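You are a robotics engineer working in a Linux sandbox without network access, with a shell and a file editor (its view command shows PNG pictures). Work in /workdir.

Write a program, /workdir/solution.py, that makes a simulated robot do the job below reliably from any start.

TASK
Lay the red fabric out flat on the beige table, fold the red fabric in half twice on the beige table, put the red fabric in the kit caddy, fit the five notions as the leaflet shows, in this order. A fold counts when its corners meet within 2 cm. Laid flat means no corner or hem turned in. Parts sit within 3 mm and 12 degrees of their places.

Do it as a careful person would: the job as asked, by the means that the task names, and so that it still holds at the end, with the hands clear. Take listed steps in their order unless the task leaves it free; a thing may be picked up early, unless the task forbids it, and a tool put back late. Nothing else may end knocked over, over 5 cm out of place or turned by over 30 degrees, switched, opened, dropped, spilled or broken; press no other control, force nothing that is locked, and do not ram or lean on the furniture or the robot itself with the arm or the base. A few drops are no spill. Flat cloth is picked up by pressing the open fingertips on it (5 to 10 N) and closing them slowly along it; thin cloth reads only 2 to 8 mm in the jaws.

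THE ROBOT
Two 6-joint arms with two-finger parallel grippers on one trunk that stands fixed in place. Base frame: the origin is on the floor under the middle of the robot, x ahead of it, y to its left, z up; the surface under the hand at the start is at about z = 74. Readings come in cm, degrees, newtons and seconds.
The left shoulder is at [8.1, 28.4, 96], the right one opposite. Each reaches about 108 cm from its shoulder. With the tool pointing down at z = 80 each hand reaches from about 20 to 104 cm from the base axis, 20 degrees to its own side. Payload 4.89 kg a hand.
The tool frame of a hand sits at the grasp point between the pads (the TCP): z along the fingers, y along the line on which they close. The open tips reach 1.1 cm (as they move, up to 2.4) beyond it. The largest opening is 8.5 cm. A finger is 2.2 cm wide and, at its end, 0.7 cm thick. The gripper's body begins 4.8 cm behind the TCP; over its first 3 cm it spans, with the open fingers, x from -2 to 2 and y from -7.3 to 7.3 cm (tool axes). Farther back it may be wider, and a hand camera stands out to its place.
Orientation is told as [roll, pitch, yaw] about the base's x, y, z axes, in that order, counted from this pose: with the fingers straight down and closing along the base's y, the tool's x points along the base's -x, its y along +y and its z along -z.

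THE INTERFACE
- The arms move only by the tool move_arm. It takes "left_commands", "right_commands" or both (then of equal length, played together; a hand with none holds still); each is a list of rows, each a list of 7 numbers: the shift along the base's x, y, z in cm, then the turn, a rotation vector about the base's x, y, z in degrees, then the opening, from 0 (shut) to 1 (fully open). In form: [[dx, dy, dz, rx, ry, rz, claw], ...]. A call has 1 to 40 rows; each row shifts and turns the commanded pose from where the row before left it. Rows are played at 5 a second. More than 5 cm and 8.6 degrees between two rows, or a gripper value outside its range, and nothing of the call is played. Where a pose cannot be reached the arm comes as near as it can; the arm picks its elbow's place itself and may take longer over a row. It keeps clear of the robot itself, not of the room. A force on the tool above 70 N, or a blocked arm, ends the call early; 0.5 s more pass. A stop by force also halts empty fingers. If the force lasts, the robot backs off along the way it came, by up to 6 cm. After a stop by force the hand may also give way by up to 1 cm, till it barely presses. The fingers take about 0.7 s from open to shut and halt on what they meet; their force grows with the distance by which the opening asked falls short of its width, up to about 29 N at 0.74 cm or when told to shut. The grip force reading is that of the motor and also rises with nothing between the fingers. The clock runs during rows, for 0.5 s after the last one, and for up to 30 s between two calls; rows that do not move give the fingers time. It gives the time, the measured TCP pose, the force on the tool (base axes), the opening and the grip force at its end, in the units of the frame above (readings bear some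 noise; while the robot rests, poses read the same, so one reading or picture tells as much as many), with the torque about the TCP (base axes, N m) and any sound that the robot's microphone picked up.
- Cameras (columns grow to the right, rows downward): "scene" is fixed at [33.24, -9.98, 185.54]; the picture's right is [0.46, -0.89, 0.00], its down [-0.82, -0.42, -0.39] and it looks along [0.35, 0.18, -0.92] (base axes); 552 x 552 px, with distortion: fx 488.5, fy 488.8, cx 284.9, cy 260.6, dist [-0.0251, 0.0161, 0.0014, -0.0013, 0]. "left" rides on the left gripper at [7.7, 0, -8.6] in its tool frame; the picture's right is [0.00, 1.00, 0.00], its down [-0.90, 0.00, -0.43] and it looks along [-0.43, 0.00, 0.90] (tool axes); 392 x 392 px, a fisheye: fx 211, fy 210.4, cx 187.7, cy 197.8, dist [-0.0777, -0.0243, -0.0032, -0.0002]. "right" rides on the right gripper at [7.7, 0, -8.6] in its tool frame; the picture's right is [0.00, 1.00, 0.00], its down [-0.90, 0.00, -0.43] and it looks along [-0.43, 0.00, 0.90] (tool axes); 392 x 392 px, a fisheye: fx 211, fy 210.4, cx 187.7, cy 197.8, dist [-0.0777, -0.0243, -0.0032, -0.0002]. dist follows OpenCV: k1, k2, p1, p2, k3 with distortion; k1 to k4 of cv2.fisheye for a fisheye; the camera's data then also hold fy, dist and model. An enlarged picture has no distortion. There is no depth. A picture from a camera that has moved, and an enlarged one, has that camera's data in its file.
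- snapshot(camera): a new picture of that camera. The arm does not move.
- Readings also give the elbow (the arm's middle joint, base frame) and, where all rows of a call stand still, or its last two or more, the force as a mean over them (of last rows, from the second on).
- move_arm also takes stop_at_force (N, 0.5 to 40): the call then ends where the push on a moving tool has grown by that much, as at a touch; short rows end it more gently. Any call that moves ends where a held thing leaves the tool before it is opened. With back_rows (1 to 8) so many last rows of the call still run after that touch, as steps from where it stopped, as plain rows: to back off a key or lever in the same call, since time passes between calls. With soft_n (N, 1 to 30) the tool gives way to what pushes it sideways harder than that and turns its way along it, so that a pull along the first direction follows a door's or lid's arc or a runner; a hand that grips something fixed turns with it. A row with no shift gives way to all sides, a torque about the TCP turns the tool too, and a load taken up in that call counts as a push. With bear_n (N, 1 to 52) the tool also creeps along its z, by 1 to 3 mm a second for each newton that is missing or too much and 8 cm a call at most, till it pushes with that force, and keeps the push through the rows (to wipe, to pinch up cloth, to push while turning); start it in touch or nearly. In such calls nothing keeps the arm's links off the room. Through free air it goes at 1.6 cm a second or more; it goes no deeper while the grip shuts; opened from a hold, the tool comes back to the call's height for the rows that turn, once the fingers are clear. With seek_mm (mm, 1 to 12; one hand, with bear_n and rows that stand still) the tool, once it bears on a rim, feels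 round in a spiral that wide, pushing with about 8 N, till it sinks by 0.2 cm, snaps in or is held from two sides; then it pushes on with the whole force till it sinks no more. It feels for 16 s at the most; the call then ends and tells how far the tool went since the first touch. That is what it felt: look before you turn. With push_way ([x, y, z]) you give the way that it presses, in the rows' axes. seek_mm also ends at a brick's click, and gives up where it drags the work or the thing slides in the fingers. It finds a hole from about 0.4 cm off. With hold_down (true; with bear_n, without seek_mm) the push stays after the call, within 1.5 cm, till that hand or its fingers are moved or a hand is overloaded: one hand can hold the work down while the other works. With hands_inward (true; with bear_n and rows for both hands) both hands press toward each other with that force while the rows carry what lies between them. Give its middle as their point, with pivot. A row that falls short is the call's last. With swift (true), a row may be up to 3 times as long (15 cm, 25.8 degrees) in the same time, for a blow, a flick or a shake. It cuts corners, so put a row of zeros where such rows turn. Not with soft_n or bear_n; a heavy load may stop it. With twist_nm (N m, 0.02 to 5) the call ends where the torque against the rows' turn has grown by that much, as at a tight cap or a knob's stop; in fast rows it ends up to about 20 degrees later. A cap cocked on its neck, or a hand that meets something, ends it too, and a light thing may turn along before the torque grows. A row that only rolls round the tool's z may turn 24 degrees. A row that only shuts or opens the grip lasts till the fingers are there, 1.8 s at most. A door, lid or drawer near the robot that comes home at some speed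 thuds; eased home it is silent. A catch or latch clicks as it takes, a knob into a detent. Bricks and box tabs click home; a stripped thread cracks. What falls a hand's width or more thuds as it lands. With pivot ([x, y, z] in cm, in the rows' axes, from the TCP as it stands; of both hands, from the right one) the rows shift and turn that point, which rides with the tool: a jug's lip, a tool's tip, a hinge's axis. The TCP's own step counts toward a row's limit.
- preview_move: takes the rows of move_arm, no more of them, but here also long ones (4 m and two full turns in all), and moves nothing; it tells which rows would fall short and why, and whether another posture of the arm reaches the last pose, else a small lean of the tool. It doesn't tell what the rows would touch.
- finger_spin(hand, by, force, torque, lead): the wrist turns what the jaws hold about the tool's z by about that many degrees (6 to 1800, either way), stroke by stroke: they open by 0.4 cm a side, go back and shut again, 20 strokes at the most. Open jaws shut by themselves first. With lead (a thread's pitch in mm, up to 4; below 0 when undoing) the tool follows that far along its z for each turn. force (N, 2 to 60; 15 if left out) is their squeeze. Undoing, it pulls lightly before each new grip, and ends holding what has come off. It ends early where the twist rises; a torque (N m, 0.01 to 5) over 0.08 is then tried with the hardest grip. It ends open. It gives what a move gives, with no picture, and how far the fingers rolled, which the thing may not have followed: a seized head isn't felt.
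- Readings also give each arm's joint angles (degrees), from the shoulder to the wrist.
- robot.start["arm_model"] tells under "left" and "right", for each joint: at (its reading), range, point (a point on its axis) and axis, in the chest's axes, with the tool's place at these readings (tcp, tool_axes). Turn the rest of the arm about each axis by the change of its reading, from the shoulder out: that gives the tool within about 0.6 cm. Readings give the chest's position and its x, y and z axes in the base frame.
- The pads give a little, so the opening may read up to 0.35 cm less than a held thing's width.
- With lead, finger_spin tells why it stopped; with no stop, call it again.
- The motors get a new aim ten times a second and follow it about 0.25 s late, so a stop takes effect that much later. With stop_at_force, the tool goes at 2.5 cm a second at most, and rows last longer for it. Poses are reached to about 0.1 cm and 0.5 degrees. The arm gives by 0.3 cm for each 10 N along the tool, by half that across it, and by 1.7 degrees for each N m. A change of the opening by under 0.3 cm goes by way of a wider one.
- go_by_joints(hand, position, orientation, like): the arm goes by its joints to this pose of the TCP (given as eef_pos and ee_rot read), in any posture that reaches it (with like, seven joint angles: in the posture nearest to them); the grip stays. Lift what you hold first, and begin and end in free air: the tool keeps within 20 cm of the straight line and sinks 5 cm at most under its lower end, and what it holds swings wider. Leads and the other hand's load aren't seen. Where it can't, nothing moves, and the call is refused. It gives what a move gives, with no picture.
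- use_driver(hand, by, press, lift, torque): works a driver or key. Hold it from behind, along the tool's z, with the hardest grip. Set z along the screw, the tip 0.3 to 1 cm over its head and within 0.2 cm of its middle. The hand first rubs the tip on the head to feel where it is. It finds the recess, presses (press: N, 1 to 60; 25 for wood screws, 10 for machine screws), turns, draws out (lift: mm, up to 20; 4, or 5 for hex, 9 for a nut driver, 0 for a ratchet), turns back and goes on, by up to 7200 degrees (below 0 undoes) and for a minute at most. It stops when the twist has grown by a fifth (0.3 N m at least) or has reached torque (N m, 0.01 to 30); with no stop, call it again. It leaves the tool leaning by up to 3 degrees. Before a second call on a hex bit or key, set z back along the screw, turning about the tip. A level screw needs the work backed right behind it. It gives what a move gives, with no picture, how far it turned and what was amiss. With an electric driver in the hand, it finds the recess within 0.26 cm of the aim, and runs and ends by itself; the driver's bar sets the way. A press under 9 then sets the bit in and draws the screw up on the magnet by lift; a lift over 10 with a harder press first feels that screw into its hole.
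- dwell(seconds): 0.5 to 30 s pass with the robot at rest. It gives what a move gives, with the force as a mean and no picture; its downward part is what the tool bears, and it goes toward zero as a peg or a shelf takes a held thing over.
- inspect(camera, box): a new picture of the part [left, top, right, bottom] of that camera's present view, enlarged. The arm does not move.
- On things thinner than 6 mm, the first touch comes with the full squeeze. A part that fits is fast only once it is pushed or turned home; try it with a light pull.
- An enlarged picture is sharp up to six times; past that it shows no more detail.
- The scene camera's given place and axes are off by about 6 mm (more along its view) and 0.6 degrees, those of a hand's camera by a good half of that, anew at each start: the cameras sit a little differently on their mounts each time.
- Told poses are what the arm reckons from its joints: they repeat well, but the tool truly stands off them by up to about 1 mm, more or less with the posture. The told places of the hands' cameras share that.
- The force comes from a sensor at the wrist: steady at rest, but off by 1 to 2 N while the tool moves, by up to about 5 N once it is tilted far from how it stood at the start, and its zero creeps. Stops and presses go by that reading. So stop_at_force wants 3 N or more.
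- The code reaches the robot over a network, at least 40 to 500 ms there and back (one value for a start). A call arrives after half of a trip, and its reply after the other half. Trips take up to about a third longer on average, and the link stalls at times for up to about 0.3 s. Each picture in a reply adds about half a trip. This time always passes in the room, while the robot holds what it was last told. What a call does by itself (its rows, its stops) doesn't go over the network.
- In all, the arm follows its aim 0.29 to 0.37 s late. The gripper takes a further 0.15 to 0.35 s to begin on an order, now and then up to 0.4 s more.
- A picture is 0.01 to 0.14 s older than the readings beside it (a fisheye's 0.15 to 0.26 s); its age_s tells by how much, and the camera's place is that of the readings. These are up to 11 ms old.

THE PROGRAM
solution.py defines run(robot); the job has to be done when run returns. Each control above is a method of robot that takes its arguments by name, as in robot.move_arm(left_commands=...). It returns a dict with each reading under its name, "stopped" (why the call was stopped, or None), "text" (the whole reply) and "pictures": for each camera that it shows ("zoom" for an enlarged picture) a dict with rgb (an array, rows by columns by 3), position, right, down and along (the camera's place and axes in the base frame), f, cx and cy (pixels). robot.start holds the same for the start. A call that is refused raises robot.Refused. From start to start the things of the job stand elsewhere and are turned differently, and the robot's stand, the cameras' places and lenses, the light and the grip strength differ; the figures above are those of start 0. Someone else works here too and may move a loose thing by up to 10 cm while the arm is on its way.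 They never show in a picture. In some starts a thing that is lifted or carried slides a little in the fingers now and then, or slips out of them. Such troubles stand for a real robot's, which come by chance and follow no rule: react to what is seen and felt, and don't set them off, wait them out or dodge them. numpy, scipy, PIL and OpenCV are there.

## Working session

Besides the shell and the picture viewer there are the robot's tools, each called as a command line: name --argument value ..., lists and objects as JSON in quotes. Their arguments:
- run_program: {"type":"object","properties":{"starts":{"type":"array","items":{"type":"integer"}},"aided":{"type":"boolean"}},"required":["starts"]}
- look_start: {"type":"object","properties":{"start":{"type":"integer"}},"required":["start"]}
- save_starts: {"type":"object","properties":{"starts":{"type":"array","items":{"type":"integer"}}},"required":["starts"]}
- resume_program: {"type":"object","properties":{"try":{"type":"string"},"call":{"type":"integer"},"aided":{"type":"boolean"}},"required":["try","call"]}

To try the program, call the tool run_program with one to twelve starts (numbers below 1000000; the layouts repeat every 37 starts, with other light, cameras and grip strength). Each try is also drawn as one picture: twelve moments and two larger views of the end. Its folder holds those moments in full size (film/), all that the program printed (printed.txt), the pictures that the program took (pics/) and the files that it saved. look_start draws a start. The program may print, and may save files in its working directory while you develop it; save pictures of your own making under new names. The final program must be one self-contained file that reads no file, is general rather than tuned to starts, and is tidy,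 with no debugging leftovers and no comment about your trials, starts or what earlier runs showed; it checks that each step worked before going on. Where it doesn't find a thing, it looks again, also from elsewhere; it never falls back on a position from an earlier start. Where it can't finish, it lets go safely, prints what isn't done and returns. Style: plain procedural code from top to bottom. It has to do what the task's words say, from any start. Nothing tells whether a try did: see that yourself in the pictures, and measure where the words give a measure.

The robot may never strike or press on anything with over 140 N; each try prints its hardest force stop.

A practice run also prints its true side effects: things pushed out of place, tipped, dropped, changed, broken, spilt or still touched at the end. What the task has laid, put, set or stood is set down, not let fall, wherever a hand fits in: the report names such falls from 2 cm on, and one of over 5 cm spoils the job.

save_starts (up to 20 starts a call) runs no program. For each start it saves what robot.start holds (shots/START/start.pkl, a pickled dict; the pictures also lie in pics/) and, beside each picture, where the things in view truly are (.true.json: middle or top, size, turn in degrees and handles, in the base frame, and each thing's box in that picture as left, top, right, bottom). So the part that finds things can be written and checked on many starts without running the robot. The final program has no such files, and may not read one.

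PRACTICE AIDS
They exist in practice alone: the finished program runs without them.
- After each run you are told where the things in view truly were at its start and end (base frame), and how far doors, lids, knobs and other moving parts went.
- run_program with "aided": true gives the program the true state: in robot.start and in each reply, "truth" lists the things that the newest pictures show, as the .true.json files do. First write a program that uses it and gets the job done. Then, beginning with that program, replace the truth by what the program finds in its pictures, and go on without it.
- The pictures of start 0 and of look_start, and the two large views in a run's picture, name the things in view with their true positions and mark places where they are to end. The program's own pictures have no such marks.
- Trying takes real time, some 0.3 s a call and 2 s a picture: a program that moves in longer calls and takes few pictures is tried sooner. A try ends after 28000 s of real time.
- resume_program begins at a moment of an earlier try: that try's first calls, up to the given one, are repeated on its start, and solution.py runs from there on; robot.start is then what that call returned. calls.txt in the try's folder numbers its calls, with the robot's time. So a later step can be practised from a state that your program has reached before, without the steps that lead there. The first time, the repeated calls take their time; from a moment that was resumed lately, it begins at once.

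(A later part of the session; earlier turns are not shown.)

```bash
cd /workdir && cat src/b_scene.py
```

```text
# ---------------------------------------------------------------- the table and the caddy

# The caddy's own frame: origin midway along its row of seats, x toward the tray, y along the row.
STRIP_TOP = 2.2
TRAY_RIM = 3.7
TRAY_FLOOR = 1.1
TRAY_MIDDLE = 14.6
HALF_WIDTH = 13.7

# In the leaflet's order. seat: place along the row; tint: hue, hue range and least saturation of the
# part that gives it away; mark: height of that part; area: how large it shows; grip: height of the tips.
NOTIONS = {
    "tape measure": dict(seat=2.7, radius=2.5, height=2.2, tint=(52, 12, 0.4), mark=2.0, area=(14, 30), grip=1.15),
    "pincushion": dict(seat=9.8, radius=2.4, height=4.1, tint=(125, 40, 0.18), mark=4.0, area=(0.3, 2), grip=1.2),
    "chalk liner": dict(seat=-7.1, radius=0.75, height=6.0, tint=(217, 20, 0.3), mark=2.0, area=(0.8, 9), grip=2.6),
    "glue pen": dict(seat=-3.0, radius=1.0, height=7.2, tint=(272, 28, 0.2), mark=2.3, area=(1.5, 14), grip=3.4),
    "thimble": dict(seat=-11.0, radius=1.0, height=2.3, tint=(45, 10, 0.5), mark=1.0, area=(1.5, 7), grip=0.45),
}
WOOD = (35, 10, 0.2)
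TOMATO = (359, 12, 0.6)


def outline(first, last, height):
    """Edge points along a straight outline: place, normal to its right, and 1 to mark an outline."""
    points = np.linspace(above(first, height), above(last, height), int(2 * length(np.subtract(last, first))))
    normal = [*heading(angle_of(np.subtract(last, first)) - 90), 0]
    return np.hstack([points, np.tile([*normal, 1], (len(points), 1))])


def caddy_edges():
    edges = [outline((-4, 13), (-4, -13), STRIP_TOP),
             outline((-3.5, -HALF_WIDTH), (3, -HALF_WIDTH), STRIP_TOP),
             outline((3, HALF_WIDTH), (-3.5, HALF_WIDTH), STRIP_TOP)]
    for name, notion in NOTIONS.items():
        if name != "thimble" and name not in KNOWN["fitted"]:
            spokes = np.array([[*heading(angle), 0] for angle in range(0, 360, 12)])
            rim = above((0, notion["seat"]), STRIP_TOP) + (notion["radius"] + 0.04) * spokes
            edges.append(np.hstack([rim, -spokes, np.zeros((len(rim), 1))]))
    return np.vstack(edges)


def table_edges():
    return np.vstack([outline((0, 40), (0, 1), 0), outline((1, 0), (35, 0), 0)])


def match_edges(picture, edges, pose, span):
    """Where, within span of each edge point, the picture darkens most steeply."""
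    points, normals = placed(pose, edges[:, :3]), rpy(yaw=pose[2]).apply(edges[:, 3:6])
    steps = np.arange(-span - 0.3, span + 0.3, 0.02)
    profiles = sample(picture, picture["colour"].mean(-1), points[:, None] + steps[:, None] * normals[:, None])
    fall = -ndimage.gaussian_filter1d(profiles, 3 + 3 * span, order=1) * (abs(steps) < span) / 0.02
    offset = steps[fall.argmax(1)]
    side_shows = (edges[:, 6] > 0) & (np.sum((picture["position"] - points) * normals, 1) > 0)
    good = in_view(picture, points) & ~side_shows & (fall.max(1) > 15) & (abs(offset) < span - 0.03)
    found = points + offset[:, None] * normals
    pixels = project(picture, found)
    across = (project(picture, found + 0.1 * np.cross(UP, normals)) - pixels) @ [[0, 1], [-1, 0]]
    across /= np.linalg.norm(across, axis=1, keepdims=True) + 1e-9
    return edges[good, :3], pixels[good], across[good]


def fit_edges(pictures, edges, pose, mount, spans, calibrate=False):
    """Refine a thing's pose, and on request the camera's mount, till its edges lie on those seen.

    Gives the pose, the mount and the share of edge points in view that fit.
    """
    def misses(guess, matches):
        seen = [np.sum((project(mounted(picture, guess[3:]), placed(guess, points)) - pixels) * across, 1)
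                for picture, (points, pixels, across) in zip(pictures, matches) if len(points)]
        return np.concatenate([*seen, guess[:3] - pose, (guess[3:] - mount) * (1 if calibrate else 1000)])

    guess = np.array([*pose, *mount], float)
    for span in spans:
        matches = [match_edges(mounted(picture, guess[3:]), edges, guess, span) for picture in pictures]
        guess = least_squares(misses, guess, args=(matches,), loss="cauchy", f_scale=2 * span).x
    shown = sum(in_view(picture, placed(guess, edges[:, :3])).sum() for picture in pictures)
    return guess[:3], guess[3:], np.sum(abs(misses(guess, matches)[:-9]) < 1) / max(shown, 50)


def tinted(colour, tint):
    """Which pixels have that tint."""
    hue, saturation, value = cv2.split(cv2.cvtColor(cv2.GaussianBlur(colour, (0, 0), 1), cv2.COLOR_RGB2HSV))
    return (abs(wrap(hue - tint[0])) < tint[1]) & (saturation > tint[2]) & (saturation * value > 10)


def largest_patch(mask):
    labels, count = ndimage.label(mask)
    return labels == 1 + np.argmax(np.bincount(labels.ravel())[1:]) if count else mask


def spot_caddy(picture):
    """The caddy's rough pose from the largest patch of wood, or None."""
    points = grid((30, -30), (125, 95), STRIP_TOP + 0.5, 0.25)
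    wood = ndimage.binary_fill_holes(tinted(sample(picture, picture["colour"], points), WOOD))
    patch = points[largest_patch(ndimage.binary_opening(wood, np.ones((17, 17))))]
    if len(patch) < 300 / 0.25 ** 2:
        return None
    turn = wrap(cv2.minAreaRect(patch[:, :2].astype(np.float32))[2], 90)
    low, high = np.percentile(rpy(yaw=-turn).apply(patch), (2, 98), axis=0)
    if abs(high[1] - low[1] - 1.92 * HALF_WIDTH) > 2.5:
        return None
    return np.array([*rpy(yaw=turn).apply([low[0] + 3.5, (low[1] + high[1]) / 2, 0])[:2], turn])


def find_caddy(calibrate=False):
    """Find the caddy with the left camera; on request, look from more sides to learn the camera's mount."""
    views = [(0, -4, 12, 90), (0, 11, 12, 90)]
    if calibrate:
        views += [(2, 10, 22, 90), (7, 0, 22, 0), (2, -8, 22, -90), (0, -11, 12, -90), (0, 4, 12, -90)]
    for lookout in ((66, 32), (78, 30), (58, 45), (62, 15)):
        hover("left", above(lookout, 30), rpy())
        pose = spot_caddy(snapshot("left"))
        if pose is None:
            continue
        pictures = []
        for x, y, height, yaw in views:
            hover("left", placed(pose, above((x, y), height)), rpy(yaw=pose[2] + yaw))
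            middle, half = ((0, 6.5 * np.sign(y)), 7.5) if height < 15 else ((0, 0), 12)
            pictures.append(close_up("left", placed(pose, above(middle, STRIP_TOP)), (4, half, 0)))
        pose, mount, share = fit_edges(pictures, caddy_edges(), pose, KNOWN["mount"]["left"],
                                       (1.4, 1.0, 0.6, 0.3, 0.2), calibrate)
        if share > 0.55:
            KNOWN["caddy"], KNOWN["mount"]["left"] = pose, mount
            return
    raise RuntimeError("the caddy wasn't found")


def spot_table_corner(picture):
    """Rough place of the table's front right corner: where the picture first turns bright for good."""
    points = grid(picture["position"][:2] - (40, 45), picture["position"][:2] + (25, 15), 0, 0.25)
    light = np.log(sample(picture, picture["colour"][..., 0], points) + 10)
    corner = []
    for axis in (0, 1):
        rise = ndimage.gaussian_filter1d(light, 1.5, axis, order=1) * in_view(picture, points)
        corner.append(points[0, 0, axis] + 0.25 * np.argmax(np.clip(rise, -0.05, 0.05).sum(1 - axis)))
    return np.array([*corner, 0])


def find_table():
    """Find the table's front and right edges, and learn the right camera's mount from them."""
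    views = [((18, 12), 24, 0), ((12, 18), 22, 80), ((8, 14), 12, 80), ((8, 2), 22, -90), ((2, 4), 12, -150)]
    for lookout in ((0, -62), (6, -52), (-8, -70)):
        hover("right", above(KNOWN["caddy"][:2] + lookout, 30), rpy())
        pose = spot_table_corner(snapshot("right"))
        pictures = []
        for offset, height, yaw in views:
            hover("right", above(pose[:2] + offset, height), rpy(yaw=yaw))
            pictures.append(snapshot("right"))
        pose, mount, share = fit_edges(pictures, table_edges(), pose, np.zeros(6), (2, 1.2, 0.6, 0.3), True)
        if share > 0.7:
            KNOWN["table"], KNOWN["mount"]["right"] = pose[:2], mount
            return
    raise RuntimeError("the table's corner wasn't found")
```

```bash
cd /workdir && cat src/c_notions.py
```

```text
# ---------------------------------------------------------------- finding the notions

def hidden_by_others(picture, name):
    """The pixels that show the caddy, or the tape measure, whose yellow is much like brass."""
    box = [above((x, y), z) for x in (-4.1, 25.1) for y in (-13.8, 13.8) for z in (0.3, STRIP_TOP)]
    rim = [above((x, y), TRAY_RIM) for x in (4, 25.1) for y in (-13.8, 13.8)]
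    shapes = [placed(KNOWN["caddy"], box + rim)]
    if "tape measure" in KNOWN["places"]:
        middle = KNOWN["places"]["tape measure"]
        shapes.append([above(middle + 2.9 * heading(angle), z) for angle in range(0, 360, 30) for z in (0, 2.4)])
    hidden = np.zeros(picture["rgb"].shape[:2], np.uint8)
    for shape in shapes if name == "thimble" else ():
        cv2.fillConvexPoly(hidden, cv2.convexHull(project(picture, shape).clip(-9999, 9999).astype(np.int32)), 1)
    return hidden


def tint_map(picture, name, points, tint):
    shown = tinted(sample(picture, picture["colour"], points), tint)
    return shown & (sample(picture, hidden_by_others(picture, name), points) < 0.5)


def survey_notions(shift=0):
    """Rough places of the loose notions: where most views agree on each one's tint."""
    caddy = KNOWN["caddy"][:2]
    pictures = []
    for offset in ((-2, -25), (10, -18), (-2, -6), (-2, 8), (12, 20), (-2, 28)):
        hover("left", above(caddy + offset + (shift, 0), 18), rpy())
        pictures.append(snapshot("left"))
    for name, notion in NOTIONS.items():
        if name in KNOWN["fitted"]:
            continue
        votes, tint = 0, TOMATO if name == "pincushion" else notion["tint"]
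        for height in (notion["mark"], notion["mark"] / 2 + 0.5):
            points = grid((KNOWN["table"][0], caddy[1] - 60), caddy + (26, 50), height, 0.2)
            votes += sum(tint_map(picture, name, points, tint) & in_view(picture, points) for picture in pictures)
        votes = ndimage.gaussian_filter(votes.astype(float), 2 * notion["radius"] + 1)
        if votes.max() > 0.8:
            KNOWN["places"][name] = points.reshape(-1, 3)[votes.argmax(), :2]


def tinted_outline(picture, name, near):
    """Outline, on the plane of its mark, of the patch that has the notion's tint and size; or None."""
    points = grid(near - 14, near + 14, NOTIONS[name]["mark"], 0.05)
    shown = tint_map(picture, name, points, NOTIONS[name]["tint"]) & (points[..., 0] > KNOWN["table"][0] - 2)
    shown = cv2.morphologyEx(shown.astype(np.uint8), cv2.MORPH_OPEN, np.ones((3, 3)))
    shown = cv2.morphologyEx(shown, cv2.MORPH_CLOSE, np.ones((9, 9)))
    contours, _ = cv2.findContours(shown, cv2.RETR_EXTERNAL, cv2.CHAIN_APPROX_SIMPLE)
    hulls = [(points[0, 0, :2] + 0.05 * cv2.convexHull(contour)[:, 0, ::-1]).astype(np.float32)
             for contour in contours]
    least, most = NOTIONS[name]["area"]
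    hulls = [hull for hull in hulls if least < cv2.contourArea(hull) < most]
    return min(hulls, key=lambda hull: length(middle_of(hull) - near), default=None)


def middle_of(polygon):
    moments = cv2.moments(polygon)
    return np.array([moments["m10"], moments["m01"]]) / moments["m00"]


def sight_notion(name):
    """Look at a notion from two sides. Gives the middle of its tinted part, a picture and its outline."""
    near, rays = KNOWN["places"][name], []
    for side in (-6, 6):
        hover("left", above(near + (0, side), 11), rpy())
        picture = close_up("left", above(near, 2.5), (4, 4, 3))
        hull = tinted_outline(picture, name, near)
        if hull is None or length(middle_of(hull) - near) > 2:
            hull = tinted_outline(snapshot("left"), name, near)
            if hull is None:
                del KNOWN["places"][name]
            else:
                KNOWN["places"][name] = middle_of(hull)
            return None
        way = above(middle_of(hull), NOTIONS[name]["mark"]) - picture["position"]
        rays.append((np.eye(3) - np.outer(way, way) / (way @ way), picture["position"]))
    middle = np.linalg.solve(sum(across for across, _ in rays), sum(across @ eye for across, eye in rays))
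    KNOWN["places"][name] = middle[:2]
    return middle, picture, hull


def find_notion(name):
    for attempt in range(6):
        if name not in KNOWN["places"]:
            survey_notions(shift=2 * attempt)
        sighting = name in KNOWN["places"] and sight_notion(name)
        if sighting:
            return sighting
    raise RuntimeError(f"the {name} wasn't found")


def on_mat(picture, place, radius):
    """How much of the ground around a place is the dark mat, from 0 to 1."""
    ring = np.array([[above(place + radius * heading(angle), 0.3) for angle in range(0, 360, 10)]])
    colour = sample(picture, picture["colour"], ring)[0]
    ground = colour[colour.min(1) > 0.72 * colour.max(1)]
    return np.mean((ground[:, 2] > 1.06 * ground[:, 0]) & (ground.max(1) < 120)) if len(ground) else 0.5


# ---------------------------------------------------------------- handling the notions

def obstacles(name):
    """Rows of x, y, radius and height for all that stands near the notions, but for this one."""
    found = [[*place, NOTIONS[other]["radius"], NOTIONS[other]["height"] + (1.2 if other in KNOWN["fitted"] else 0.3)]
             for other, place in KNOWN["places"].items() if other != name]
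    for x in np.arange(-3, 24.1, 1.5):
        for y in np.linspace(1 - HALF_WIDTH, HALF_WIDTH - 1, 18):
            found.append([*placed(KNOWN["caddy"], [x, y, 0])[:2], 1.1, STRIP_TOP if x < 4 else TRAY_RIM])
    found.append([*seat_of("thimble"), 0.8, TRAY_RIM])
    found += [[*place, 3.5, 3.5] for place in KNOWN["heap"]]
    return np.array(found)


def seat_of(name):
    return placed(KNOWN["caddy"], [0, NOTIONS[name]["seat"], 0])[:2]


def finger_room(things, place, tip, yaw, gap, slant=0.0):
    """Least distance from the things to the fingers, whose upper ends lean by slant toward yaw."""
    along, across = (things[:, :2] - place) @ heading(yaw), (things[:, :2] - place) @ heading(yaw + 90)
    rise = things[:, 3] + 0.3 - tip
    half_width = np.where(rise > 3.5, 1.9, 1.15)
    outer = gap / 2 + 0.8 + 0.17 * rise + 0.7 * np.maximum(rise - 3.7, 0)
    beside = np.maximum(np.maximum(-along, along - slant * rise) - half_width, 0)
    room = np.hypot(beside, np.maximum(abs(across) - outer, 0)) - things[:, 2]
    return np.min(room[rise > 0], initial=9)


def grip_notion(name, place, turned, gap):
    """Come down over a notion and close on it. Tells whether the jaws hold something of its width."""
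    move({"left": [(above(place, 11), turned, gap), place + 2.5 * UP]}, rest=1)
    if move({"left": [place + 0.3 * UP]}, step=0.5, stop_at_force=5):
        move({"left": [above(place, 11)]})
        return False
    move_exactly("left", place, turned)
    move({"left": [(None, None, gap - 0.6), (None, None, gap - 1.2), (None, None, 0)]}, rest=2)
    if holds(name):
        return True
    let_go(gap)
    return False


def holds(name):
    return -0.8 < opening("left") - 2 * NOTIONS[name]["radius"] < 0.25


def let_go(gap):
    move({"left": [(None, None, gap)]}, rest=2)
    move({"left": [position("left") + 3 * UP]}, step=0.8)
    move({"left": [above(position("left"), 12)]})


def pick_notion(name, place, ground):
    """Pick a standing notion up, closing from where there is most room. Gives the TCP's height over its foot."""
    notion, things = NOTIONS[name], obstacles(name)
    gap, tip = 2 * notion["radius"] + 1.2, ground + notion["grip"]
    yaw = max(range(-45, 135, 15),
              key=lambda yaw: min(finger_room(things, place, tip, yaw, gap), 0.8) - abs(yaw - 90) / 1000)
    hang = notion["grip"] + tip_reach(2 * notion["radius"])
    return hang if grip_notion(name, above(place, ground + hang), rpy(yaw=yaw), gap) else None


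def carry(name, hang, goal, height, turned):
    """Carry the held notion till its foot is that high over goal, keeping it as low as the way allows."""
    things, start = obstacles(name), position("left")[:2]
    margin = things[:, 2] + NOTIONS[name]["radius"] + 1 + 0.35 * things[:, 3]

    def route(via):
        stops = np.vstack([np.linspace(first, last, int(length(last - first) / 1.5) + 2)
                           for first, last in ((start, via), (via, goal))])
        close = np.linalg.norm(stops[:, None] - things[:, :2], axis=2) < margin
        return np.column_stack([stops, np.max(close * things[:, 3], axis=1) + 0.8])

    vias = [(start + goal) / 2 + (x, y) for x in range(-12, 13, 4) for y in range(-12, 13, 6)]
    best = min((route(via) for via in vias if KNOWN["table"][0] + 3 < via[0] < KNOWN["caddy"][0] + 9),
               key=lambda stops: np.sum(1 + np.maximum(stops[:, 2] - 3, 0) ** 2))
    way = [(above(stop, stop[2] + hang), turned) for stop in best]
    move({"left": [way[0][0], *way, above(goal, height + hang)]}, step=2, rest=1)
    return holds(name)


def free_spot(name):
    """The nearest level place for a notion that is out of the fabric's way and clear of all else."""
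    things, front, middle = obstacles(name), KNOWN["table"][0], KNOWN["mat"]
    spots = [np.array([front + x, middle + y]) for x in (5, 7, 9) for y in range(-10, 12, 2)]
    spots += [np.array([front + x, middle + y]) for x in range(6, 30, 4) for y in range(20, 42, 4)]
    wanted = NOTIONS[name]["radius"] + np.where(things[:, 2] == 1.1, 1.8, 3)
    roomy = [spot for spot in spots if np.all(np.linalg.norm(things[:, :2] - spot, axis=1) - things[:, 2] > wanted)]
    return min(roomy, key=lambda spot: length(spot - position("left")[:2]))


def set_aside(name, hang, turned):
    """Set the held notion down on a free spot."""
    spot = free_spot(name)
    if carry(name, hang, spot, 0.8, turned):
        move({"left": [above(spot, hang - 0.6)]}, step=0.15, stop_at_force=3)
    KNOWN["places"][name] = position("left")[:2]
    let_go(2 * NOTIONS[name]["radius"] + 1.2)


def insert(name, hang):
    """Put the held notion into its seat and push it home. Tells whether it went all the way."""
    entry, floor = (TRAY_RIM, STRIP_TOP) if name == "thimble" else (STRIP_TOP, 1.2)
    turned = rpy(yaw=KNOWN["caddy"][2] + 90)
    if not carry(name, hang, seat_of(name), entry + 0.8, turned):
        return False
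    move_exactly("left", above(seat_of(name), entry + 0.4 + hang), turned)
    move({"left": [above(position("left"), floor - 1 + hang)]}, step=0.15, stop_at_force=8)
    log('INSERT',name,position('left')[2]-TABLE-hang)
    return True


def take_notion(name):
    """Find a notion and pick it up. Gives the TCP's height over its foot."""
    for _ in range(6):
        middle, picture, hull = find_notion(name)
        ground = 0.3 * on_mat(picture, middle[:2], NOTIONS[name]["radius"] + 0.5)
        hang = pick_notion(name, middle[:2], ground)
        if hang:
            return hang
    raise RuntimeError(f"the {name} couldn't be picked up")


def clear_table():
    """Set aside the notions that stand where the fabric is to be spread."""
    for name in NOTIONS:
        if name not in KNOWN["places"]:
            find_notion(name)
    for _ in range(10):
        name = min(KNOWN["places"], key=lambda name: KNOWN["places"][name][1] - NOTIONS[name]["radius"])
        if KNOWN["places"][name][1] - NOTIONS[name]["radius"] > KNOWN["mat"] - 16:
            return
        set_aside(name, take_notion(name), rpy(yaw=90))
```

```bash
cd /workdir && cat src/d_spread.py
```

```text
# ---------------------------------------------------------------- seeing the fabric

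LONG, SHORT = 45.0, 30.0
BLUR = 0.12  # how far the outline seen lies outside the true one
PRESS = 0.15  # how much deeper than a touch the fingertips go to press with about 6 N
LANE = 28.0  # from the table's right edge to the middle of the free part of its top


def on_table(x, y, height=0):
    """A point told from the table's front right corner."""
    return above(KNOWN["table"] + (x, y), height)


def other(hand):
    return HANDS[hand == "left"]


def rise(hand, height):
    """The waypoint that lifts a hand to at least that height."""
    return eased(hand, above(position(hand), max(position(hand)[2] - TABLE, height)), orientation(hand))


def stand_by(hand):
    """The way that takes a hand up and out of the other one's view."""
    return [rise(hand, 16), (on_table(12, LANE + 36 * SIDE[hand], 30), rpy(), WIDE)]


def fabric_outline(picture, low, high, height):
    """The fabric's outline within a rectangle, counterclockwise with a point each 0.25 cm; or None."""
    points = grid(low, high, height, 0.1)
    red, green, blue = cv2.split(cv2.GaussianBlur(sample(picture, picture["rgb"], points), (0, 0), 1))
    pink = ((red + blue) / 2 - green > 0.035 * red + 2) & (red > blue)
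    patch = largest_patch(ndimage.binary_opening(pink, iterations=2)).astype(np.uint8)
    patch = cv2.morphologyEx(patch, cv2.MORPH_CLOSE, cv2.getStructuringElement(cv2.MORPH_ELLIPSE, (35, 35)))
    contours, _ = cv2.findContours(patch, cv2.RETR_EXTERNAL, cv2.CHAIN_APPROX_NONE)
    if not contours or cv2.contourArea(contours[0]) < 60 / 0.1 ** 2:
        return None
    line = ndimage.gaussian_filter1d(points[0, 0, :2] + 0.1 * contours[0][:, 0, ::-1], 1.5, 0, mode="wrap")
    run = np.concatenate([[0], np.cumsum(np.linalg.norm(np.diff(line, axis=0), axis=1))])
    return np.column_stack([np.interp(np.arange(0, run[-1], 0.25), run, values) for values in line.T])


def look_at_fabric():
    """The fabric's outline, seen from over the table; from elsewhere too if it is missing or washed out."""
    seen = []
    for hand, y in (("right", LANE - 2), ("left", LANE + 8), ("right", LANE - 15)):
        move({other(hand): stand_by(other(hand)), hand: [rise(hand, 16)]})
        hover(hand, on_table(22, y, 30), rpy())
        picture = snapshot(hand)
        line = fabric_outline(picture, on_table(-8, -8), on_table(48, 66), 0.3)
        if line is not None:
            rim = sample(picture, picture["rgb"][..., 0], np.array([[above(point, 0.3) for point in line]]))
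            seen.append((np.mean(rim > 253), line))
            if seen[-1][0] < 0.1 or len(seen) > 1:
                break
    if not seen:
        raise RuntimeError("the fabric wasn't found")
    return min(seen, key=lambda view: view[0])[1]


def area_of(line):
    return cv2.contourArea(line.astype(np.float32))


def box_of(line, along):
    """The rectangle that fits an outline: middle, and direction, length and width of the axis nearest along."""
    chords = (np.roll(line, -24, 0) - line) @ [1, 1j]
    turn = wrap(np.degrees(np.angle(np.sum(chords ** 4))) / 4, 90, along)
    axes = np.array([heading(turn), heading(turn + 90)])
    low, high = np.transpose([(np.median(values[values < values.min() + 2]), np.median(values[values > values.max() - 2]))
                              for values in axes @ line.T])
    return (low + high) / 2 @ axes, turn, *(high - low - 2 * BLUR)


def tips_of(line):
    """Where an outline comes to a point: place, direction into the fabric and angle between the two edges."""
    def edges(near, far):
        ahead, behind = (np.roll(line, way * far, 0) - np.roll(line, way * near, 0) for way in (-1, 1))
        first, last = (np.degrees(np.arctan2(edge[:, 1], edge[:, 0])) for edge in (ahead, behind))
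        return first, (last - first) % 360

    _, bend = edges(0, 10)
    first, angle = edges(2, 16)
    sharpest = (bend == ndimage.minimum_filter1d(bend, 17, mode="wrap")) & (bend < 150)
    return [dict(place=line[index], inward=first[index] + angle[index] / 2, angle=angle[index])
            for index in np.flatnonzero(sharpest)]


def outermost_tip(line, hand):
    """The tip that stands out most on that hand's side, the sharper the better."""
    return max(tips_of(line), key=lambda tip: SIDE[hand] * tip["place"][1] - max(tip["angle"] - 95, 0) / 6)


def square_tips(line):
    return [tip for tip in tips_of(line) if abs(tip["angle"] - 90) < 20]


def long_hem(line, way):
    """The two corners, by hand, of the long hem that lies free farthest along x (way 1) or against it (-1)."""
    def along_edge(tip, far):
        return abs(abs(wrap(angle_of(far["place"] - tip["place"]) - tip["inward"])) - 45) < 20

    tips = sorted(square_tips(line), key=lambda tip: -tip["place"][1])
    hems = [dict(left=left, right=right) for index, left in enumerate(tips) for right in tips[index + 1:]
            if -5 < length(left["place"] - right["place"]) - LONG < 1.5
            and along_edge(left, right) and along_edge(right, left)
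            and min(left["place"][0], right["place"][0]) > KNOWN["table"][0] - 0.5]
    return max(hems, key=lambda hem: way * (hem["left"]["place"] + hem["right"]["place"])[0], default=None)


def straight_hem(line, way):
    """Like long_hem, for fabric that lies open: told from its sides, since a corner may be bent up."""
    middle, turn, deep, wide = box_of(line, 0)
    return {hand: dict(place=placed([*middle, turn], [way * deep / 2, side * wide / 2, 0])[:2],
                       inward=turn + angle_of((-way, -side))) for hand, side in SIDE.items()}


def heap_points(line):
    """Points that lie well inside the fabric's outline."""
    points = grid(line.min(0), line.max(0), 0, 1).reshape(-1, 3)[:, :2]
    return [point for point in points if cv2.pointPolygonTest(line.astype(np.float32), point.tolist(), True) > 3.5]


# ---------------------------------------------------------------- laying the fabric flat

def within_reach(hand, place, turned):
    return length(place + 24 * turned.apply(UP) - (6, 42 * SIDE[hand], 94)) < 89


def eased(hand, place, turned):
    """A waypoint whose tool leans outward just enough for the arm to reach it."""
    for tilt in range(0, 61, 3):
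        leaning = lean(outward(hand, place), tilt, 0) * turned
        if within_reach(hand, place, leaning):
            break
    return place, leaning


def touch_down(hand, spots, yaw, gap):
    """Bring both fingertips down on the fabric at the first spot, leaning so as to reach the others too."""
    if length((position(other(hand)) - above(spots[0], 0))[:2]) < 36 and position(other(hand))[2] > TABLE + 8:
        if not holds_fabric(other(hand)):
            move({other(hand): stand_by(other(hand))})
    for yaw, tilt in [(way, tilt) for way in (yaw, outward(hand, spots[0])) for tilt in range(0, 41, 4)]:
        turned = lean(wrap(yaw, 180, outward(hand, spots[0])), tilt, yaw)
        back = tip_reach(gap) * turned.apply(UP) + 1.1 * np.sin(np.radians(tilt)) * UP
        if all(within_reach(hand, above(spot, 5) + back, turned) for spot in spots):
            move({hand: [rise(hand, 14), (*eased(hand, above(spots[0], 12) + back, turned), gap),
                         (above(spots[0], 5) + back, turned), above(spots[0], 1.4) + back]}, rest=1)
            return move({hand: [above(spots[0], -0.8) + back]}, step=0.25, stop_at_force=4)
    return False


def holds_fabric(hand):
    return 0.06 < opening(hand) < 2


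def pinch(hand, tip, inset=1.8):
    """Pinch a tip of the fabric up from the table. Tells whether the jaws hold it."""
    gaps = np.linspace(4, 0, 9)
    yaw = wrap(tip["inward"], 180, -90 * SIDE[hand])
    if not touch_down(hand, [tip["place"] + inset * heading(tip["inward"])], yaw, gaps[0]):
        return False
    pressed, turned = position(hand) - (PRESS + tip_reach(gaps[0])) * UP, orientation(hand)
    move({hand: [(pressed + tip_reach(gap) * UP, rpy(yaw=2 * (gaps[0] - gap)) * turned, gap) for gap in gaps]}, rest=4)
    move({hand: [position(hand) + 0.3 * UP, (), (), position(hand) + 3 * UP]}, step=1.5)
    cloth_truth('pinch %s %s'%(hand,opening(hand)),hand)
    return holds_fabric(hand)


def shake(hands, swing):
    """Shake the hanging fabric back and forth, so that its folds fall out."""
    rows = [[share * swing, 0, 0, 0, 0, 0, 0] for share in (0.5, -1, 0, 1, 0, -1, 0, 1, 0, -0.5, 0, 0, 0, 0)]
    KNOWN["readings"] = KNOWN["robot"].move_arm(swift=True, **{hand + "_commands": rows for hand in hands})


def release_fabric(hands):
    """Lower what the hands hold of the fabric to the table, open them and lift them off."""
    hands = list(filter(holds_fabric, hands))
    if hands:
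        places = {hand: np.clip(position(hand), on_table(10, 5, 4), on_table(32, 52, 4)) for hand in hands}
        move({hand: [rise(hand, 5), eased(hand, places[hand], orientation(hand)), (None, None, 4.0)]
              for hand in hands}, step=3, rest=4)
        move({hand: [rise(hand, 14)] for hand in hands}, step=2)


def trail(hand):
    """Let the fabric hang from one hand, then draw it aside so that its lowest tip trails on the table."""
    side = SIDE[hand]

    def waypoint(y, height):
        return eased(hand, on_table(19, LANE + side * y, height), lean(-25 * side, 0.6 * height, -90 * side))

    move({hand: [rise(hand, 15), waypoint(3, 35), waypoint(3, 62)]})
    shake([hand], 9)
    move({hand: [waypoint(-12, 58), waypoint(-8, 50), waypoint(8, 36), waypoint(28, 26)]}, step=3)
    return holds_fabric(hand)


def look_past_holder(hand):
    """The fabric's outline as this hand sees it while the other one holds on; or None."""
    move({hand: [rise(hand, 14)]})
    hover(hand, on_table(20, LANE + 13 * SIDE[hand], 26), rpy())
    return fabric_outline(snapshot(hand), on_table(-2, -2), on_table(46, 60), 0.3)


def pinch_next(hand, choose):
    """While the other hand holds on, look at the fabric and pinch the tip that choose picks from its outline."""
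    for inset in (1.8, 2.2, 2.6):
        line = look_past_holder(hand)
        tip = line is not None and choose(line, hand)
        if not tip or not holds_fabric(other(hand)):
            return False
        if pinch(hand, tip, inset):
            return True
    return False


def hem_end(line, hand):
    """Of the two corners that trail behind a diagonal, the one that a long hem joins to the other hand."""
    held = position(other(hand))[:2]
    tips = [tip for tip in square_tips(line) if tip["place"][0] < held[0] - 10 and length(tip["place"] - held) > 31]
    return min(tips, key=lambda tip: tip["place"][0], default=None)


def held_apart(span, *way):
    """Waypoints of the two hands as they carry the fabric between them through pairs of x and height."""
    return {hand: [eased(hand, on_table(x, LANE + side * span / 2, height), rpy(yaw=-90 * side)) for x, height in way]
            for hand, side in SIDE.items()}


def hang_between_hands(span):
    """Lift the fabric by two tips and draw it nearly taut. Gives the distance between the hands, or 0."""
    slack = min(length(position("left") - position("right")) - 2, span - 6)
    move({hand: [rise(hand, 24)] for hand in HANDS})
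    move(held_apart(slack, (14, 36)), rest=2)
    if move(held_apart(span, (14, 36)), step=0.4, stop_at_force=3.5):
        span = length(position("left") - position("right")) - 1
        move(held_apart(span, (14, 36)))
    log('SPAN', span)
    return span if all(map(holds_fabric, HANDS)) else 0


def shake_loose(hand, span):
    """Shake the fabric with its held hem nearly upright, so that no flap stays draped over that hem."""
    side, lower = SIDE[hand], other(hand)
    move({hand: [eased(hand, on_table(14, LANE + 0.2 * side * span, 62), lean(-25 * side, 35, -90 * side))],
          lower: [eased(lower, on_table(14, LANE - 0.25 * side * span, 62 - 0.75 * span),
                        lean(90 * side, 45, 90 * side))]})
    KNOWN['robot'].snapshot(camera='scene'); cloth_truth('steep')
    shake(HANDS, 9)
    KNOWN['robot'].snapshot(camera='scene'); cloth_truth('shaken')
    move(held_apart(span - 4, (14, 40)))


def let_hem_fall(hand):
    away = position(hand) + (-1, 4 * SIDE[hand], 1)
    move({hand: [(None, None, 3.0)]}, rest=4)
    move({hand: [away, above(away, 14)]}, step=1.5)


def lay_over_edge(hand):
    """Draw the fabric by a long hem toward the robot and let that hem hang free over the table's edge.

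    The hand named lets go only once the other one has seen the fabric lie open.
    """
    span = hang_between_hands(LONG - 3.2)
    if span > LONG - 8:
        shake(HANDS, 8)
        move(held_apart(span, (32, 35), (32, 34), (22, 22), (6, 9), (-2.5, 4), (-3.2, 1)), step=2.5)
        let_hem_fall(other(hand))
        line = look_past_holder(other(hand))
        if line is not None and long_hem(line, 1):
            let_hem_fall(hand)


def reach_long_hem(hand):
    """From any hold of this hand, get a long hem's ends into both hands. Tells whether both hold on.

    The other hand takes the corner that hangs lowest. Laid down by the diagonal between the hands, the
    fabric shows its other two corners, and this hand changes over to one of them.
    """
    span = trail(hand) and pinch_next(other(hand), outermost_tip) and hang_between_hands(np.hypot(LONG, SHORT) - 5.5)
    if not span:
        return False
    shake(HANDS, 8)
    move(held_apart(span, (-3, 32), (-3, 18), (9, 7), (29, 5)), step=3)
    release_fabric([hand])
    span = pinch_next(hand, hem_end) and hang_between_hands(LONG - 3.2)
    if span:
        shake_loose(hand, span)
    return all(map(holds_fabric, HANDS))


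def open_out(line, hand):
    """Take the fabric up and try to lay it down open, its near hem over the table's edge."""
    hem = area_of(line) > 0.7 * LONG * SHORT and long_hem(line, -1)
    if pinch(hand, hem[hand] if hem else outermost_tip(line, hand)) and hem and pinch(other(hand), hem[other(hand)]):
        lay_over_edge(hand)
    for _ in range(3):
        hand = hand if holds_fabric(hand) else other(hand)
        if not holds_fabric(hand):
            return
        move({other(hand): [(None, None, WIDE), (), (), *stand_by(other(hand))]})
        if reach_long_hem(hand):
            lay_over_edge(hand)


def slide(strokes, gap, turn):
    """Press on the fabric and slide it, turning it by an angle. strokes gives each hand's place, goal and yaw."""
    if not all(touch_down(hand, (place, goal), yaw, gap) for hand, (place, goal, yaw) in strokes.items()):
        raise RuntimeError("the fabric lies out of reach")
    ways = {}
    for hand, (place, goal, _) in strokes.items():
        pressed = position(hand) - PRESS * UP
        ways[hand] = [pressed, (pressed + [*(goal[:2] - place[:2]), 0], rpy(yaw=turn) * orientation(hand))]
    move(ways, step=0.8, turn=5, rest=1)
    move({hand: [position(hand) + 4 * UP] for hand in strokes}, step=2)


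def slide_hem(hem, x, way):
    """Draw the near (way -1) or far (1) hem by both its ends till it lies square at x from the table's edge."""
    askew = angle_of(hem["left"]["place"] - hem["right"]["place"]) - 90
    strokes = {}
    for hand in reversed(HANDS):
        inset = np.array([-3.6 * way, -2.0 * SIDE[hand], 0])
        strokes[hand] = (placed([*hem[hand]["place"], askew], inset),
                         on_table(x, LANE + SIDE[hand] * LONG / 2) + inset, -45 * SIDE[hand])
    slide(strokes, 0, -askew)


def iron(hand, corner):
    """Stroke a corner outward and press it down."""
    inward = np.array([*heading(corner["inward"]), 0])
    spots = [above(corner["place"], 0) + inset * inward for inset in (4, 1)]
    if touch_down(hand, spots, wrap(corner["inward"] + 90, 180), 0):
        touched = position(hand)
        move({hand: [touched + 0.2 * UP, touched + 0.2 * UP - 3 * inward, touched - PRESS * UP - 3 * inward]}, step=0.5, rest=3)
        move({hand: [position(hand) + 4 * UP]}, step=2)


def bent_corners(line, allowed):
    """Pairs of a hand and a corner on its side that the outline falls short of by more than allowed."""
    return [(hand, corner) for way in (1, -1) for hand, corner in straight_hem(line, way).items()
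            if np.linalg.norm(line - corner["place"], axis=1).min() > allowed]


def lies_open(line):
    _, turn, deep, wide = box_of(line, 0)
    return abs(turn) < 20 and abs(deep - SHORT) < 1.5 and abs(wide - LONG) < 1.5 and area_of(line) > 0.98 * deep * wide


def smooth_fabric():
    """If the fabric's far hem lies free, draw all of it onto the table by that hem. Gives the outline."""
    line = look_at_fabric()
    hem = long_hem(line, 1)
    if hem and area_of(line) > 0.58 * LONG * SHORT and min(end["place"][0] for end in hem.values()) > line[:, 0].mean():
        slide_hem(hem, SHORT + 2, 1)
        line = look_at_fabric()
    if lies_open(line) and bent_corners(line, 0.6):
        for hand, corner in bent_corners(line, 0.6):
            iron(hand, corner)
        line = look_at_fabric()
    return line


def spread_fabric():
    """Lay the fabric out flat. Gives its outline."""
    for hand in ("right", "right", "left") * 3:
        line = smooth_fabric()
        if lies_open(line) and not bent_corners(line, 1.1) and np.all(line > KNOWN["table"]):
            return line
        open_out(line, hand)
        release_fabric(HANDS)
    raise RuntimeError("the fabric wouldn't lie flat")
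```

```bash
cd /workdir && cat src/e_fold.py; cat dev/shim.py; cat dev/e.py; cat dev/b.sh dev/r.sh dev/l.sh; tail -n 30 runs/032_start1/log.txt | cut -c1-260
```

```text
# ---------------------------------------------------------------- folding and stowing the fabric

OVERHANG = 1.7  # how far a hem is slid over the table's edge, so that a finger gets under it


def hem_grip(point, inward, tilt, roll, gap=0.0, flip=-90):
    """The waypoint that puts the lower finger's inner tip on a point, the fingers tilted toward inward."""
    leaning = lean(inward, tilt, inward)
    turned = leaning * rpy(roll=roll) * rpy(yaw=flip)
    offset = leaning.apply([gap / 2, 0, 1.1 * abs(np.sin(np.radians(roll)))])
    return point + offset + tip_reach(gap) * turned.apply(UP), turned, gap


def scoop_ways(edge, inward, tilt, roll, flip=-90):
    """Ways to a hem that juts over the table's edge: one brings a finger up under it, one shuts the jaws on it."""
    def waypoint(inside, height, gap=6.0):
        return hem_grip(above(edge[:2] + inside * heading(inward), height), inward, tilt, roll, gap, flip)

    under = [waypoint(*step) for step in ((-4, 3), (-3.6, -2.6), (-0.45, -2.8), (-0.45, -0.5), (-0.3, 0.5), (0.3, 0.75))]
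    gaps = [*np.linspace(6, 0, 9), 0]
    return under, [(*waypoint(0.3, 0.75, before)[:2], gap) for before, gap in zip(gaps, gaps[1:])]


def scoop(ways):
    """Take hems from the table's edge along each hand's pair of ways. Tells whether all hands hold."""
    move({hand: [rise(hand, 12), (under[0][0] + 6 * UP, *under[0][1:]), under[0]] for hand, (under, _) in ways.items()})
    move({hand: under for hand, (under, _) in ways.items()}, step=1, rest=1)
    move({hand: shut for hand, (_, shut) in ways.items()}, rest=3)
    return all(map(holds_fabric, ways))


def first_reachable(hand, plans):
    """Of some plans (scoop ways, then a further way), the first that the arm can follow."""
    for (under, shut), way in plans:
        if reachable({hand: [rise(hand, 12), *under, (under[1][0] - 0.8, *under[1][1:]), shut[-1], *way]}):
            return (under, shut), way
    raise RuntimeError("the fabric lies out of reach")


def lay_hem_down(hands, inward):
    """Open the jaws a little and sweep on, so that the hem slips out and falls flat."""
    move({hand: [(None, None, 2.1)] for hand in hands}, rest=3)
    ways = {}
    for hand in hands:
        beyond = position(hand) + [*(4 * heading(inward)), 0.4]
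        ways[hand] = [eased(hand, place, orientation(hand)) for place in (beyond, beyond + 5 * UP)]
    move(ways, step=1)


def fold_lengthwise(line):
    """Fold the near long hem onto the far one. Gives the outline of the strip, or None."""
    for _ in range(3):
        slide_hem(straight_hem(line, -1), -OVERHANG, -1)
        line = look_at_fabric()
        far = straight_hem(line, 1)
        log('FAR',far['left']['place'],far['right']['place'])
        move({hand: stand_by(hand) for hand in HANDS})
        plans = {}
        for hand, side in SIDE.items():
            corner = far[hand]["place"] - KNOWN["table"]
            y, landing = corner[1] - 2 * side, 2 * corner[0] - SHORT - 0.4
            arc = [(on_table(0.3 + (landing - 0.3) * (1 - np.cos(np.pi * share)) / 2, y, 0.8 + 10.5 * np.sin(np.pi * share)),
                    share) for share in np.linspace(0, 1, 11)[1:]]
            plans[hand] = first_reachable(hand, [
                (scoop_ways(on_table(0, y), 0, tilt, roll * side, -90 * side),
                 [hem_grip(point, 0, tilt - (tilt + back) * share, roll * side, flip=-90 * side) for point, share in arc])
                for tilt, back in ((45, 20), (38, 10), (30, 0)) for roll in (0, 15, -15, 30, -30, 45)])
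        if scoop({hand: plan[0] for hand, plan in plans.items()}):
            move({hand: plan[1] for hand, plan in plans.items()}, step=1.5, rest=1)
            lay_hem_down(HANDS, 0)
            return look_at_fabric()
        return None


def fold_crosswise(line):
    """Fold the strip's right end onto its left end. Gives the outline of the packet, or None."""
    middle, turn, long, _ = box_of(line, 90)
    goal = above((middle[0], KNOWN["table"][1] + 3.8 - OVERHANG), 0)
    slide({"right": (middle + (3.8 - long / 2) * heading(turn), goal, turn)}, WIDE, 90 - turn)
    middle, turn, long, _ = box_of(look_at_fabric(), 90)
    move({"left": stand_by("left")})
    end = middle + long / 2 * heading(turn)
    lying = (end[1] - KNOWN["table"][1]) / heading(turn)[1]
    edge, landing = end - lying * heading(turn), 2 * lying - LONG - 0.6
    log('F2',middle,turn,long,lying)
    peel = [(2, 4, 55), (8, 7, 55), (22, 9, 55), (landing - 5.4, 6, 55), (landing - 1.4, 3.5, 55),
            (landing, 1.4, 50), (landing, 1.35, 12), (landing, 1.3, -25)]
    ways, way = first_reachable("right", [
        (scoop_ways(edge, turn, 55, roll),
         [hem_grip(above(edge + inside * heading(turn), height), turn, tilt, roll) for inside, height, tilt in peel])
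        for roll in (0, -15, -30, 15, -45)])
    if not scoop({"right": ways}):
        return None
    move({"right": way}, step=1.5, rest=1)
    lay_hem_down(["right"], turn)
    return look_at_fabric()


def stow_packet(line):
    """Turn the packet's open end over the table's edge, take it by all its layers and lay it in the tray."""
    middle, turn, long, _ = box_of(line, 90)
    slide({"left": (middle + (long / 2 - 9) * heading(turn), on_table(9 - OVERHANG, LANE + 14), turn - 270)},
          WIDE, 180 - turn)
    middle, turn, long, _ = box_of(look_at_fabric(), 0)
    move({"right": stand_by("right")})
    log('F3',middle,turn,long)
    edge = middle + (KNOWN["table"][0] - middle[0]) / heading(turn)[0] * heading(turn)
    along = KNOWN["caddy"][2] + 90
    lift = [(above(edge + (x, 0), height), turn, tilt) for x, height, tilt in ((2, 6, 30), (7, 16, 10), (17, 27, 0))]
    lay = [(placed(KNOWN["caddy"], above((TRAY_MIDDLE - 0.5, y), height)), along, tilt)
           for y, height, tilt in ((11, 27, 0), (12, 21.5, 0), (8, 19, 5), (3, 16, 15), (-4, 9.5, 25), (-8, 2.2, 25))]
    ways, way = first_reachable("left", [
        (scoop_ways(edge, turn, 45, roll), [eased("left", *hem_grip(*pose, roll)[:2]) for pose in lift + lay])
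        for roll in (0, 15, 30)])
    if not scoop({"left": ways}):
        return False
    move({"left": way}, step=1.5, rest=1)
    move({"left": [(None, None, 2.1)]}, rest=3)
    move({"left": [position("left") + [*(-back * heading(along)), up] for back, up in ((1.5, 0.7), (2.8, 3), (3, 10))]}, step=1)
    return True

# ---- development shim
import time, pickle, builtins
DBG={'truth':{}, 't0':time.time(),'n':0,'pics':[]}
def log(*a):
    with open('log.txt','a') as f: builtins.print(*[np.round(x,2).tolist() if isinstance(x,(np.ndarray,float)) else x for x in a],file=f)
class Spy:
    def __init__(s,r): s.r=r; s.start=r.start; s.Refused=r.Refused; s.note(r.start)
    def note(s,r):
        for t in r.get('truth') or []: DBG['truth'][t['name']+('' if 'centre' in t else ' top')]=t
    def __getattr__(s,n):
        def call(**k):
            r=getattr(s.r,n)(**k); s.note(r); DBG['n']+=1
            if n=='move_arm':
                ex=[l[:150] for l in r['text'].split('\n') if not l.startswith(('left_','right_','chest','time_s','left joints','right joints'))]
                log('  #%d t=%.0f'%(DBG['n'],r['time_s']),*['%s%d %s %s F%s o%.2f'%(h[0],len(k[h+'_commands']),r[h+'_eef_pos'],r[h+'_ee_rot'],r[h+'_contact_force'],r[h+'_opening']) for h in HANDS if h+'_commands' in k],*ex)
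            if n=='preview_move' and 'fall short' in r['text']: log('  preview',r['text'][:170].replace('\n',' | '))
            for p in (r.get('pictures') or {}).values():
                p['truth']=dict(DBG['truth']); p['call']=DBG['n']; p['hand']=k.get('camera')
            return r
        return call
def true(n):
    for k,t in DBG['truth'].items():
        if n in k and (k.endswith(' top')==n.endswith(' top')): return t
def keep(tag,pic,**more):
    q={k:v for k,v in pic.items() if k!='colour'}; q.update(more,tag=tag,cast=KNOWN['cast'].get(pic.get('hand')),known={k:KNOWN.get(k) for k in('table','caddy')})
    pickle.dump(q,open('k%03d_%s.pkl'%(pic.get('call',0),tag),'wb')); return pic
def cloth_truth(tag='',hand=None):
    if hand:
        if not DBG['truth']: return
        KNOWN['robot'].snapshot(camera=hand); C=np.array(true('red fabric')['own_corners']); d=np.linalg.norm(C-position(hand)+[0,0,2.4],axis=1); log(tag,'corner',d.argmin(),d.min()); return
    t=true('red fabric')
    if t:
        C=np.array(t['own_corners']); log('TRUE',tag,t['own_corners'],' '.join('%d%d:%.1f'%(i,j,np.linalg.norm(C[i]-C[j])) for i,j in((3,0),(2,1),(3,2),(0,1),(3,1),(0,2))),t['lies_open'],t['top_z'])
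        return C

def run(robot):
    import traceback
    try:
        spy=Spy(robot)
        if len(spy.start.get('pictures') or {})<3: spy.start=dict(spy.start,pictures={h:spy.snapshot(camera=h)['pictures'][h] for h in HANDS})
        begin(spy); experiment(KNOWN['robot'])
    except Exception: log(traceback.format_exc()); builtins.print('EXC')
    log('real',time.time()-DBG['t0'])
_fo=fabric_outline
def fabric_outline(picture,*a,**k):
    line=_fo(picture,*a,**k); keep('fab',picture,line=line); cloth_truth('look#%d area %.0f'%(DBG['n'],area_of(line) if line is not None else 0)); return line
def setup():
    find_caddy(True); log('CADDY',KNOWN['caddy']-[*true('kit caddy')['centre'][:2],0],KNOWN['mount']['left']); KNOWN['mat']=KNOWN['caddy'][1]
    move({'left':[(above(KNOWN['caddy'],30),rpy())]})
    find_table(); log('TABLE',KNOWN['table']-true('kit caddy')['centre'][:2],KNOWN['mount']['right'])
    KNOWN['heap']=heap_points(look_at_fabric()); move({'right':stand_by('right')})
    survey_notions(); log('SURVEY',*[KNOWN['places'].get(n,np.zeros(2))-true(n)['centre'][:2] for n in NOTIONS])
    clear_table(); KNOWN['heap']=[]
    log('STATE',repr({k:({a:np.round(b,3).tolist() for a,b in KNOWN[k].items()} if isinstance(KNOWN[k],dict) else np.round(KNOWN[k],3).tolist()) for k in('table','caddy','mat','mount','places','cast')}))
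def restore(start):
    for k,v in STATES[start].items(): KNOWN[k]={a:np.array(b) for a,b in v.items()} if isinstance(v,dict) else np.array(v)
    for h in HANDS:
        if opening(h)<1.2: KNOWN['gap'][h]=0
def rest(line):
    line=fold_lengthwise(line); log('BOX1',*box_of(line,90),area_of(line))
    line=fold_crosswise(line); log('BOX2',*box_of(line,90),area_of(line))
    stow_packet(line)
    hover('left',placed(KNOWN['caddy'],above((TRAY_MIDDLE,0),24)),rpy())
    line=fabric_outline(snapshot('left'),KNOWN['caddy']+(3,-20,0),KNOWN['caddy']+(30,20,0),1.8); log('BOX3',*box_of(line,90),area_of(line))
def experiment(robot):
    restore('028_start1')
    line=spread_fabric(); log('FLAT',*box_of(line,0))
    rest(line)
cd /workdir; python3 - <<'E'
import glob
S={}
for f in sorted(glob.glob('runs/*/log.txt')):
    for l in open(f):
        if l.startswith('STATE'): S[f.split('/')[1]]=eval(l[6:])
open('dev/states.py','w').write('STATES='+repr(S)+'\n')
E
cat src/*.py dev/shim.py dev/states.py dev/e.py > solution.py; python3 -m py_compile solution.py
cd /workdir; N=$(ls runs | tail -1 | cut -c1-3); rm -f v/a.png; bash dev/l.sh $N; python3 dev/fab.py ${1:-4} ${2:-6} ${3:-0} runs/$N*
cd /workdir; date; for r in runs/$1*; do echo "== $r"; grep -vE '^  #|^  preview|^STATE|^CADDY|^TABLE|^SURVEY|^ +[~^]+$' $r/log.txt | sed -E 's/\[\[.*\]\] //' | cut -c1-200; done
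TRUE look#67 area 687 [[66.6, -41.4, 74.7], [66.7, 3.1, 75.1], [66.3, 4.3, 74.1], [65.8, -41.1, 74.6]] 30:0.9 21:1.6 32:45.4 01:44.5 31:44.2 02:45.7 0.51 75.4
  #68 t=435 l2 [50.52, 24.09, 104.06] [0.3, -0.2, -0.1] F[0.5, 0.2, -0.3] o8.51
F2 [59.3, -18.85] 89.31 45.95 44.01
  #70 t=438 r11 [59.06, -43.69, 80.65] [55.1, -0.2, -0.5] F[-0.5, -0.2, 0.9] o5.99
  #71 t=443 r18 [59.07, -39.32, 78.24] [55.2, 0.2, -1.1] F[-1.1, -0.3, 0.8] o5.99
  #72 t=446 r12 [59.06, -41.5, 76.08] [55.0, 0.0, -0.6] F[-1.1, 0.4, 0.9] o0.20
  #73 t=455 r40 [59.57, 1.93, 77.77] [11.7, 0.3, -0.5] F[0.1, 0.0, 0.2] o0.20
  #74 t=457 r6 [59.6, 3.55, 77.53] [-24.8, -0.3, -0.7] F[0.0, -0.8, -0.4] o0.20
  #75 t=459 r4 [59.6, 3.54, 77.51] [-24.7, -0.3, -0.7] F[0.2, 0.5, -0.3] o2.12
  #76 t=462 r10 [59.56, 7.56, 82.91] [-24.7, -0.3, -0.7] F[0.5, 0.5, -0.6] o2.12
  #77 t=463 l3 [50.51, 24.08, 104.06] [0.2, -0.2, -0.1] F[0.2, 0.2, -0.3] o8.51 r3 [59.57, 7.56, 83.3] [-24.7, -0.3, -0.7] F[0.5, -0.1, 0.3] o2.12 right hand out of reach, approached as far as the arm can: row 1 (row 1: the arm would meet the other arm; short 
Traceback (most recent call last):
  File "solution.py", line 1186, in run
    begin(spy); experiment(KNOWN['robot'])
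                ~~~~~~~~~~^^^^^^^^^^^^^^^^
  File "solution.py", line 1214, in experiment
    rest(line)
    ~~~~^^^^^^
  File "solution.py", line 1207, in rest
    line=fold_crosswise(line); log('BOX2',*box_of(line,90),area_of(line))
  File "solution.py", line 1120, in fold_crosswise
    return look_at_fabric()
  File "solution.py", line 694, in look_at_fabric
    move({other(hand): stand_by(other(hand)), hand: [rise(hand, 16)]})
    ~~~~^^^^^^^^^^^^^^^^^^^^^^^^^^^^^^^^^^^^^^^^^^^^^^^^^^^^^^^^^^^^^^
  File "solution.py", line 136, in move
    raise RuntimeError("a pose is out of reach")
RuntimeError: a pose is out of reach

real 325.64
```

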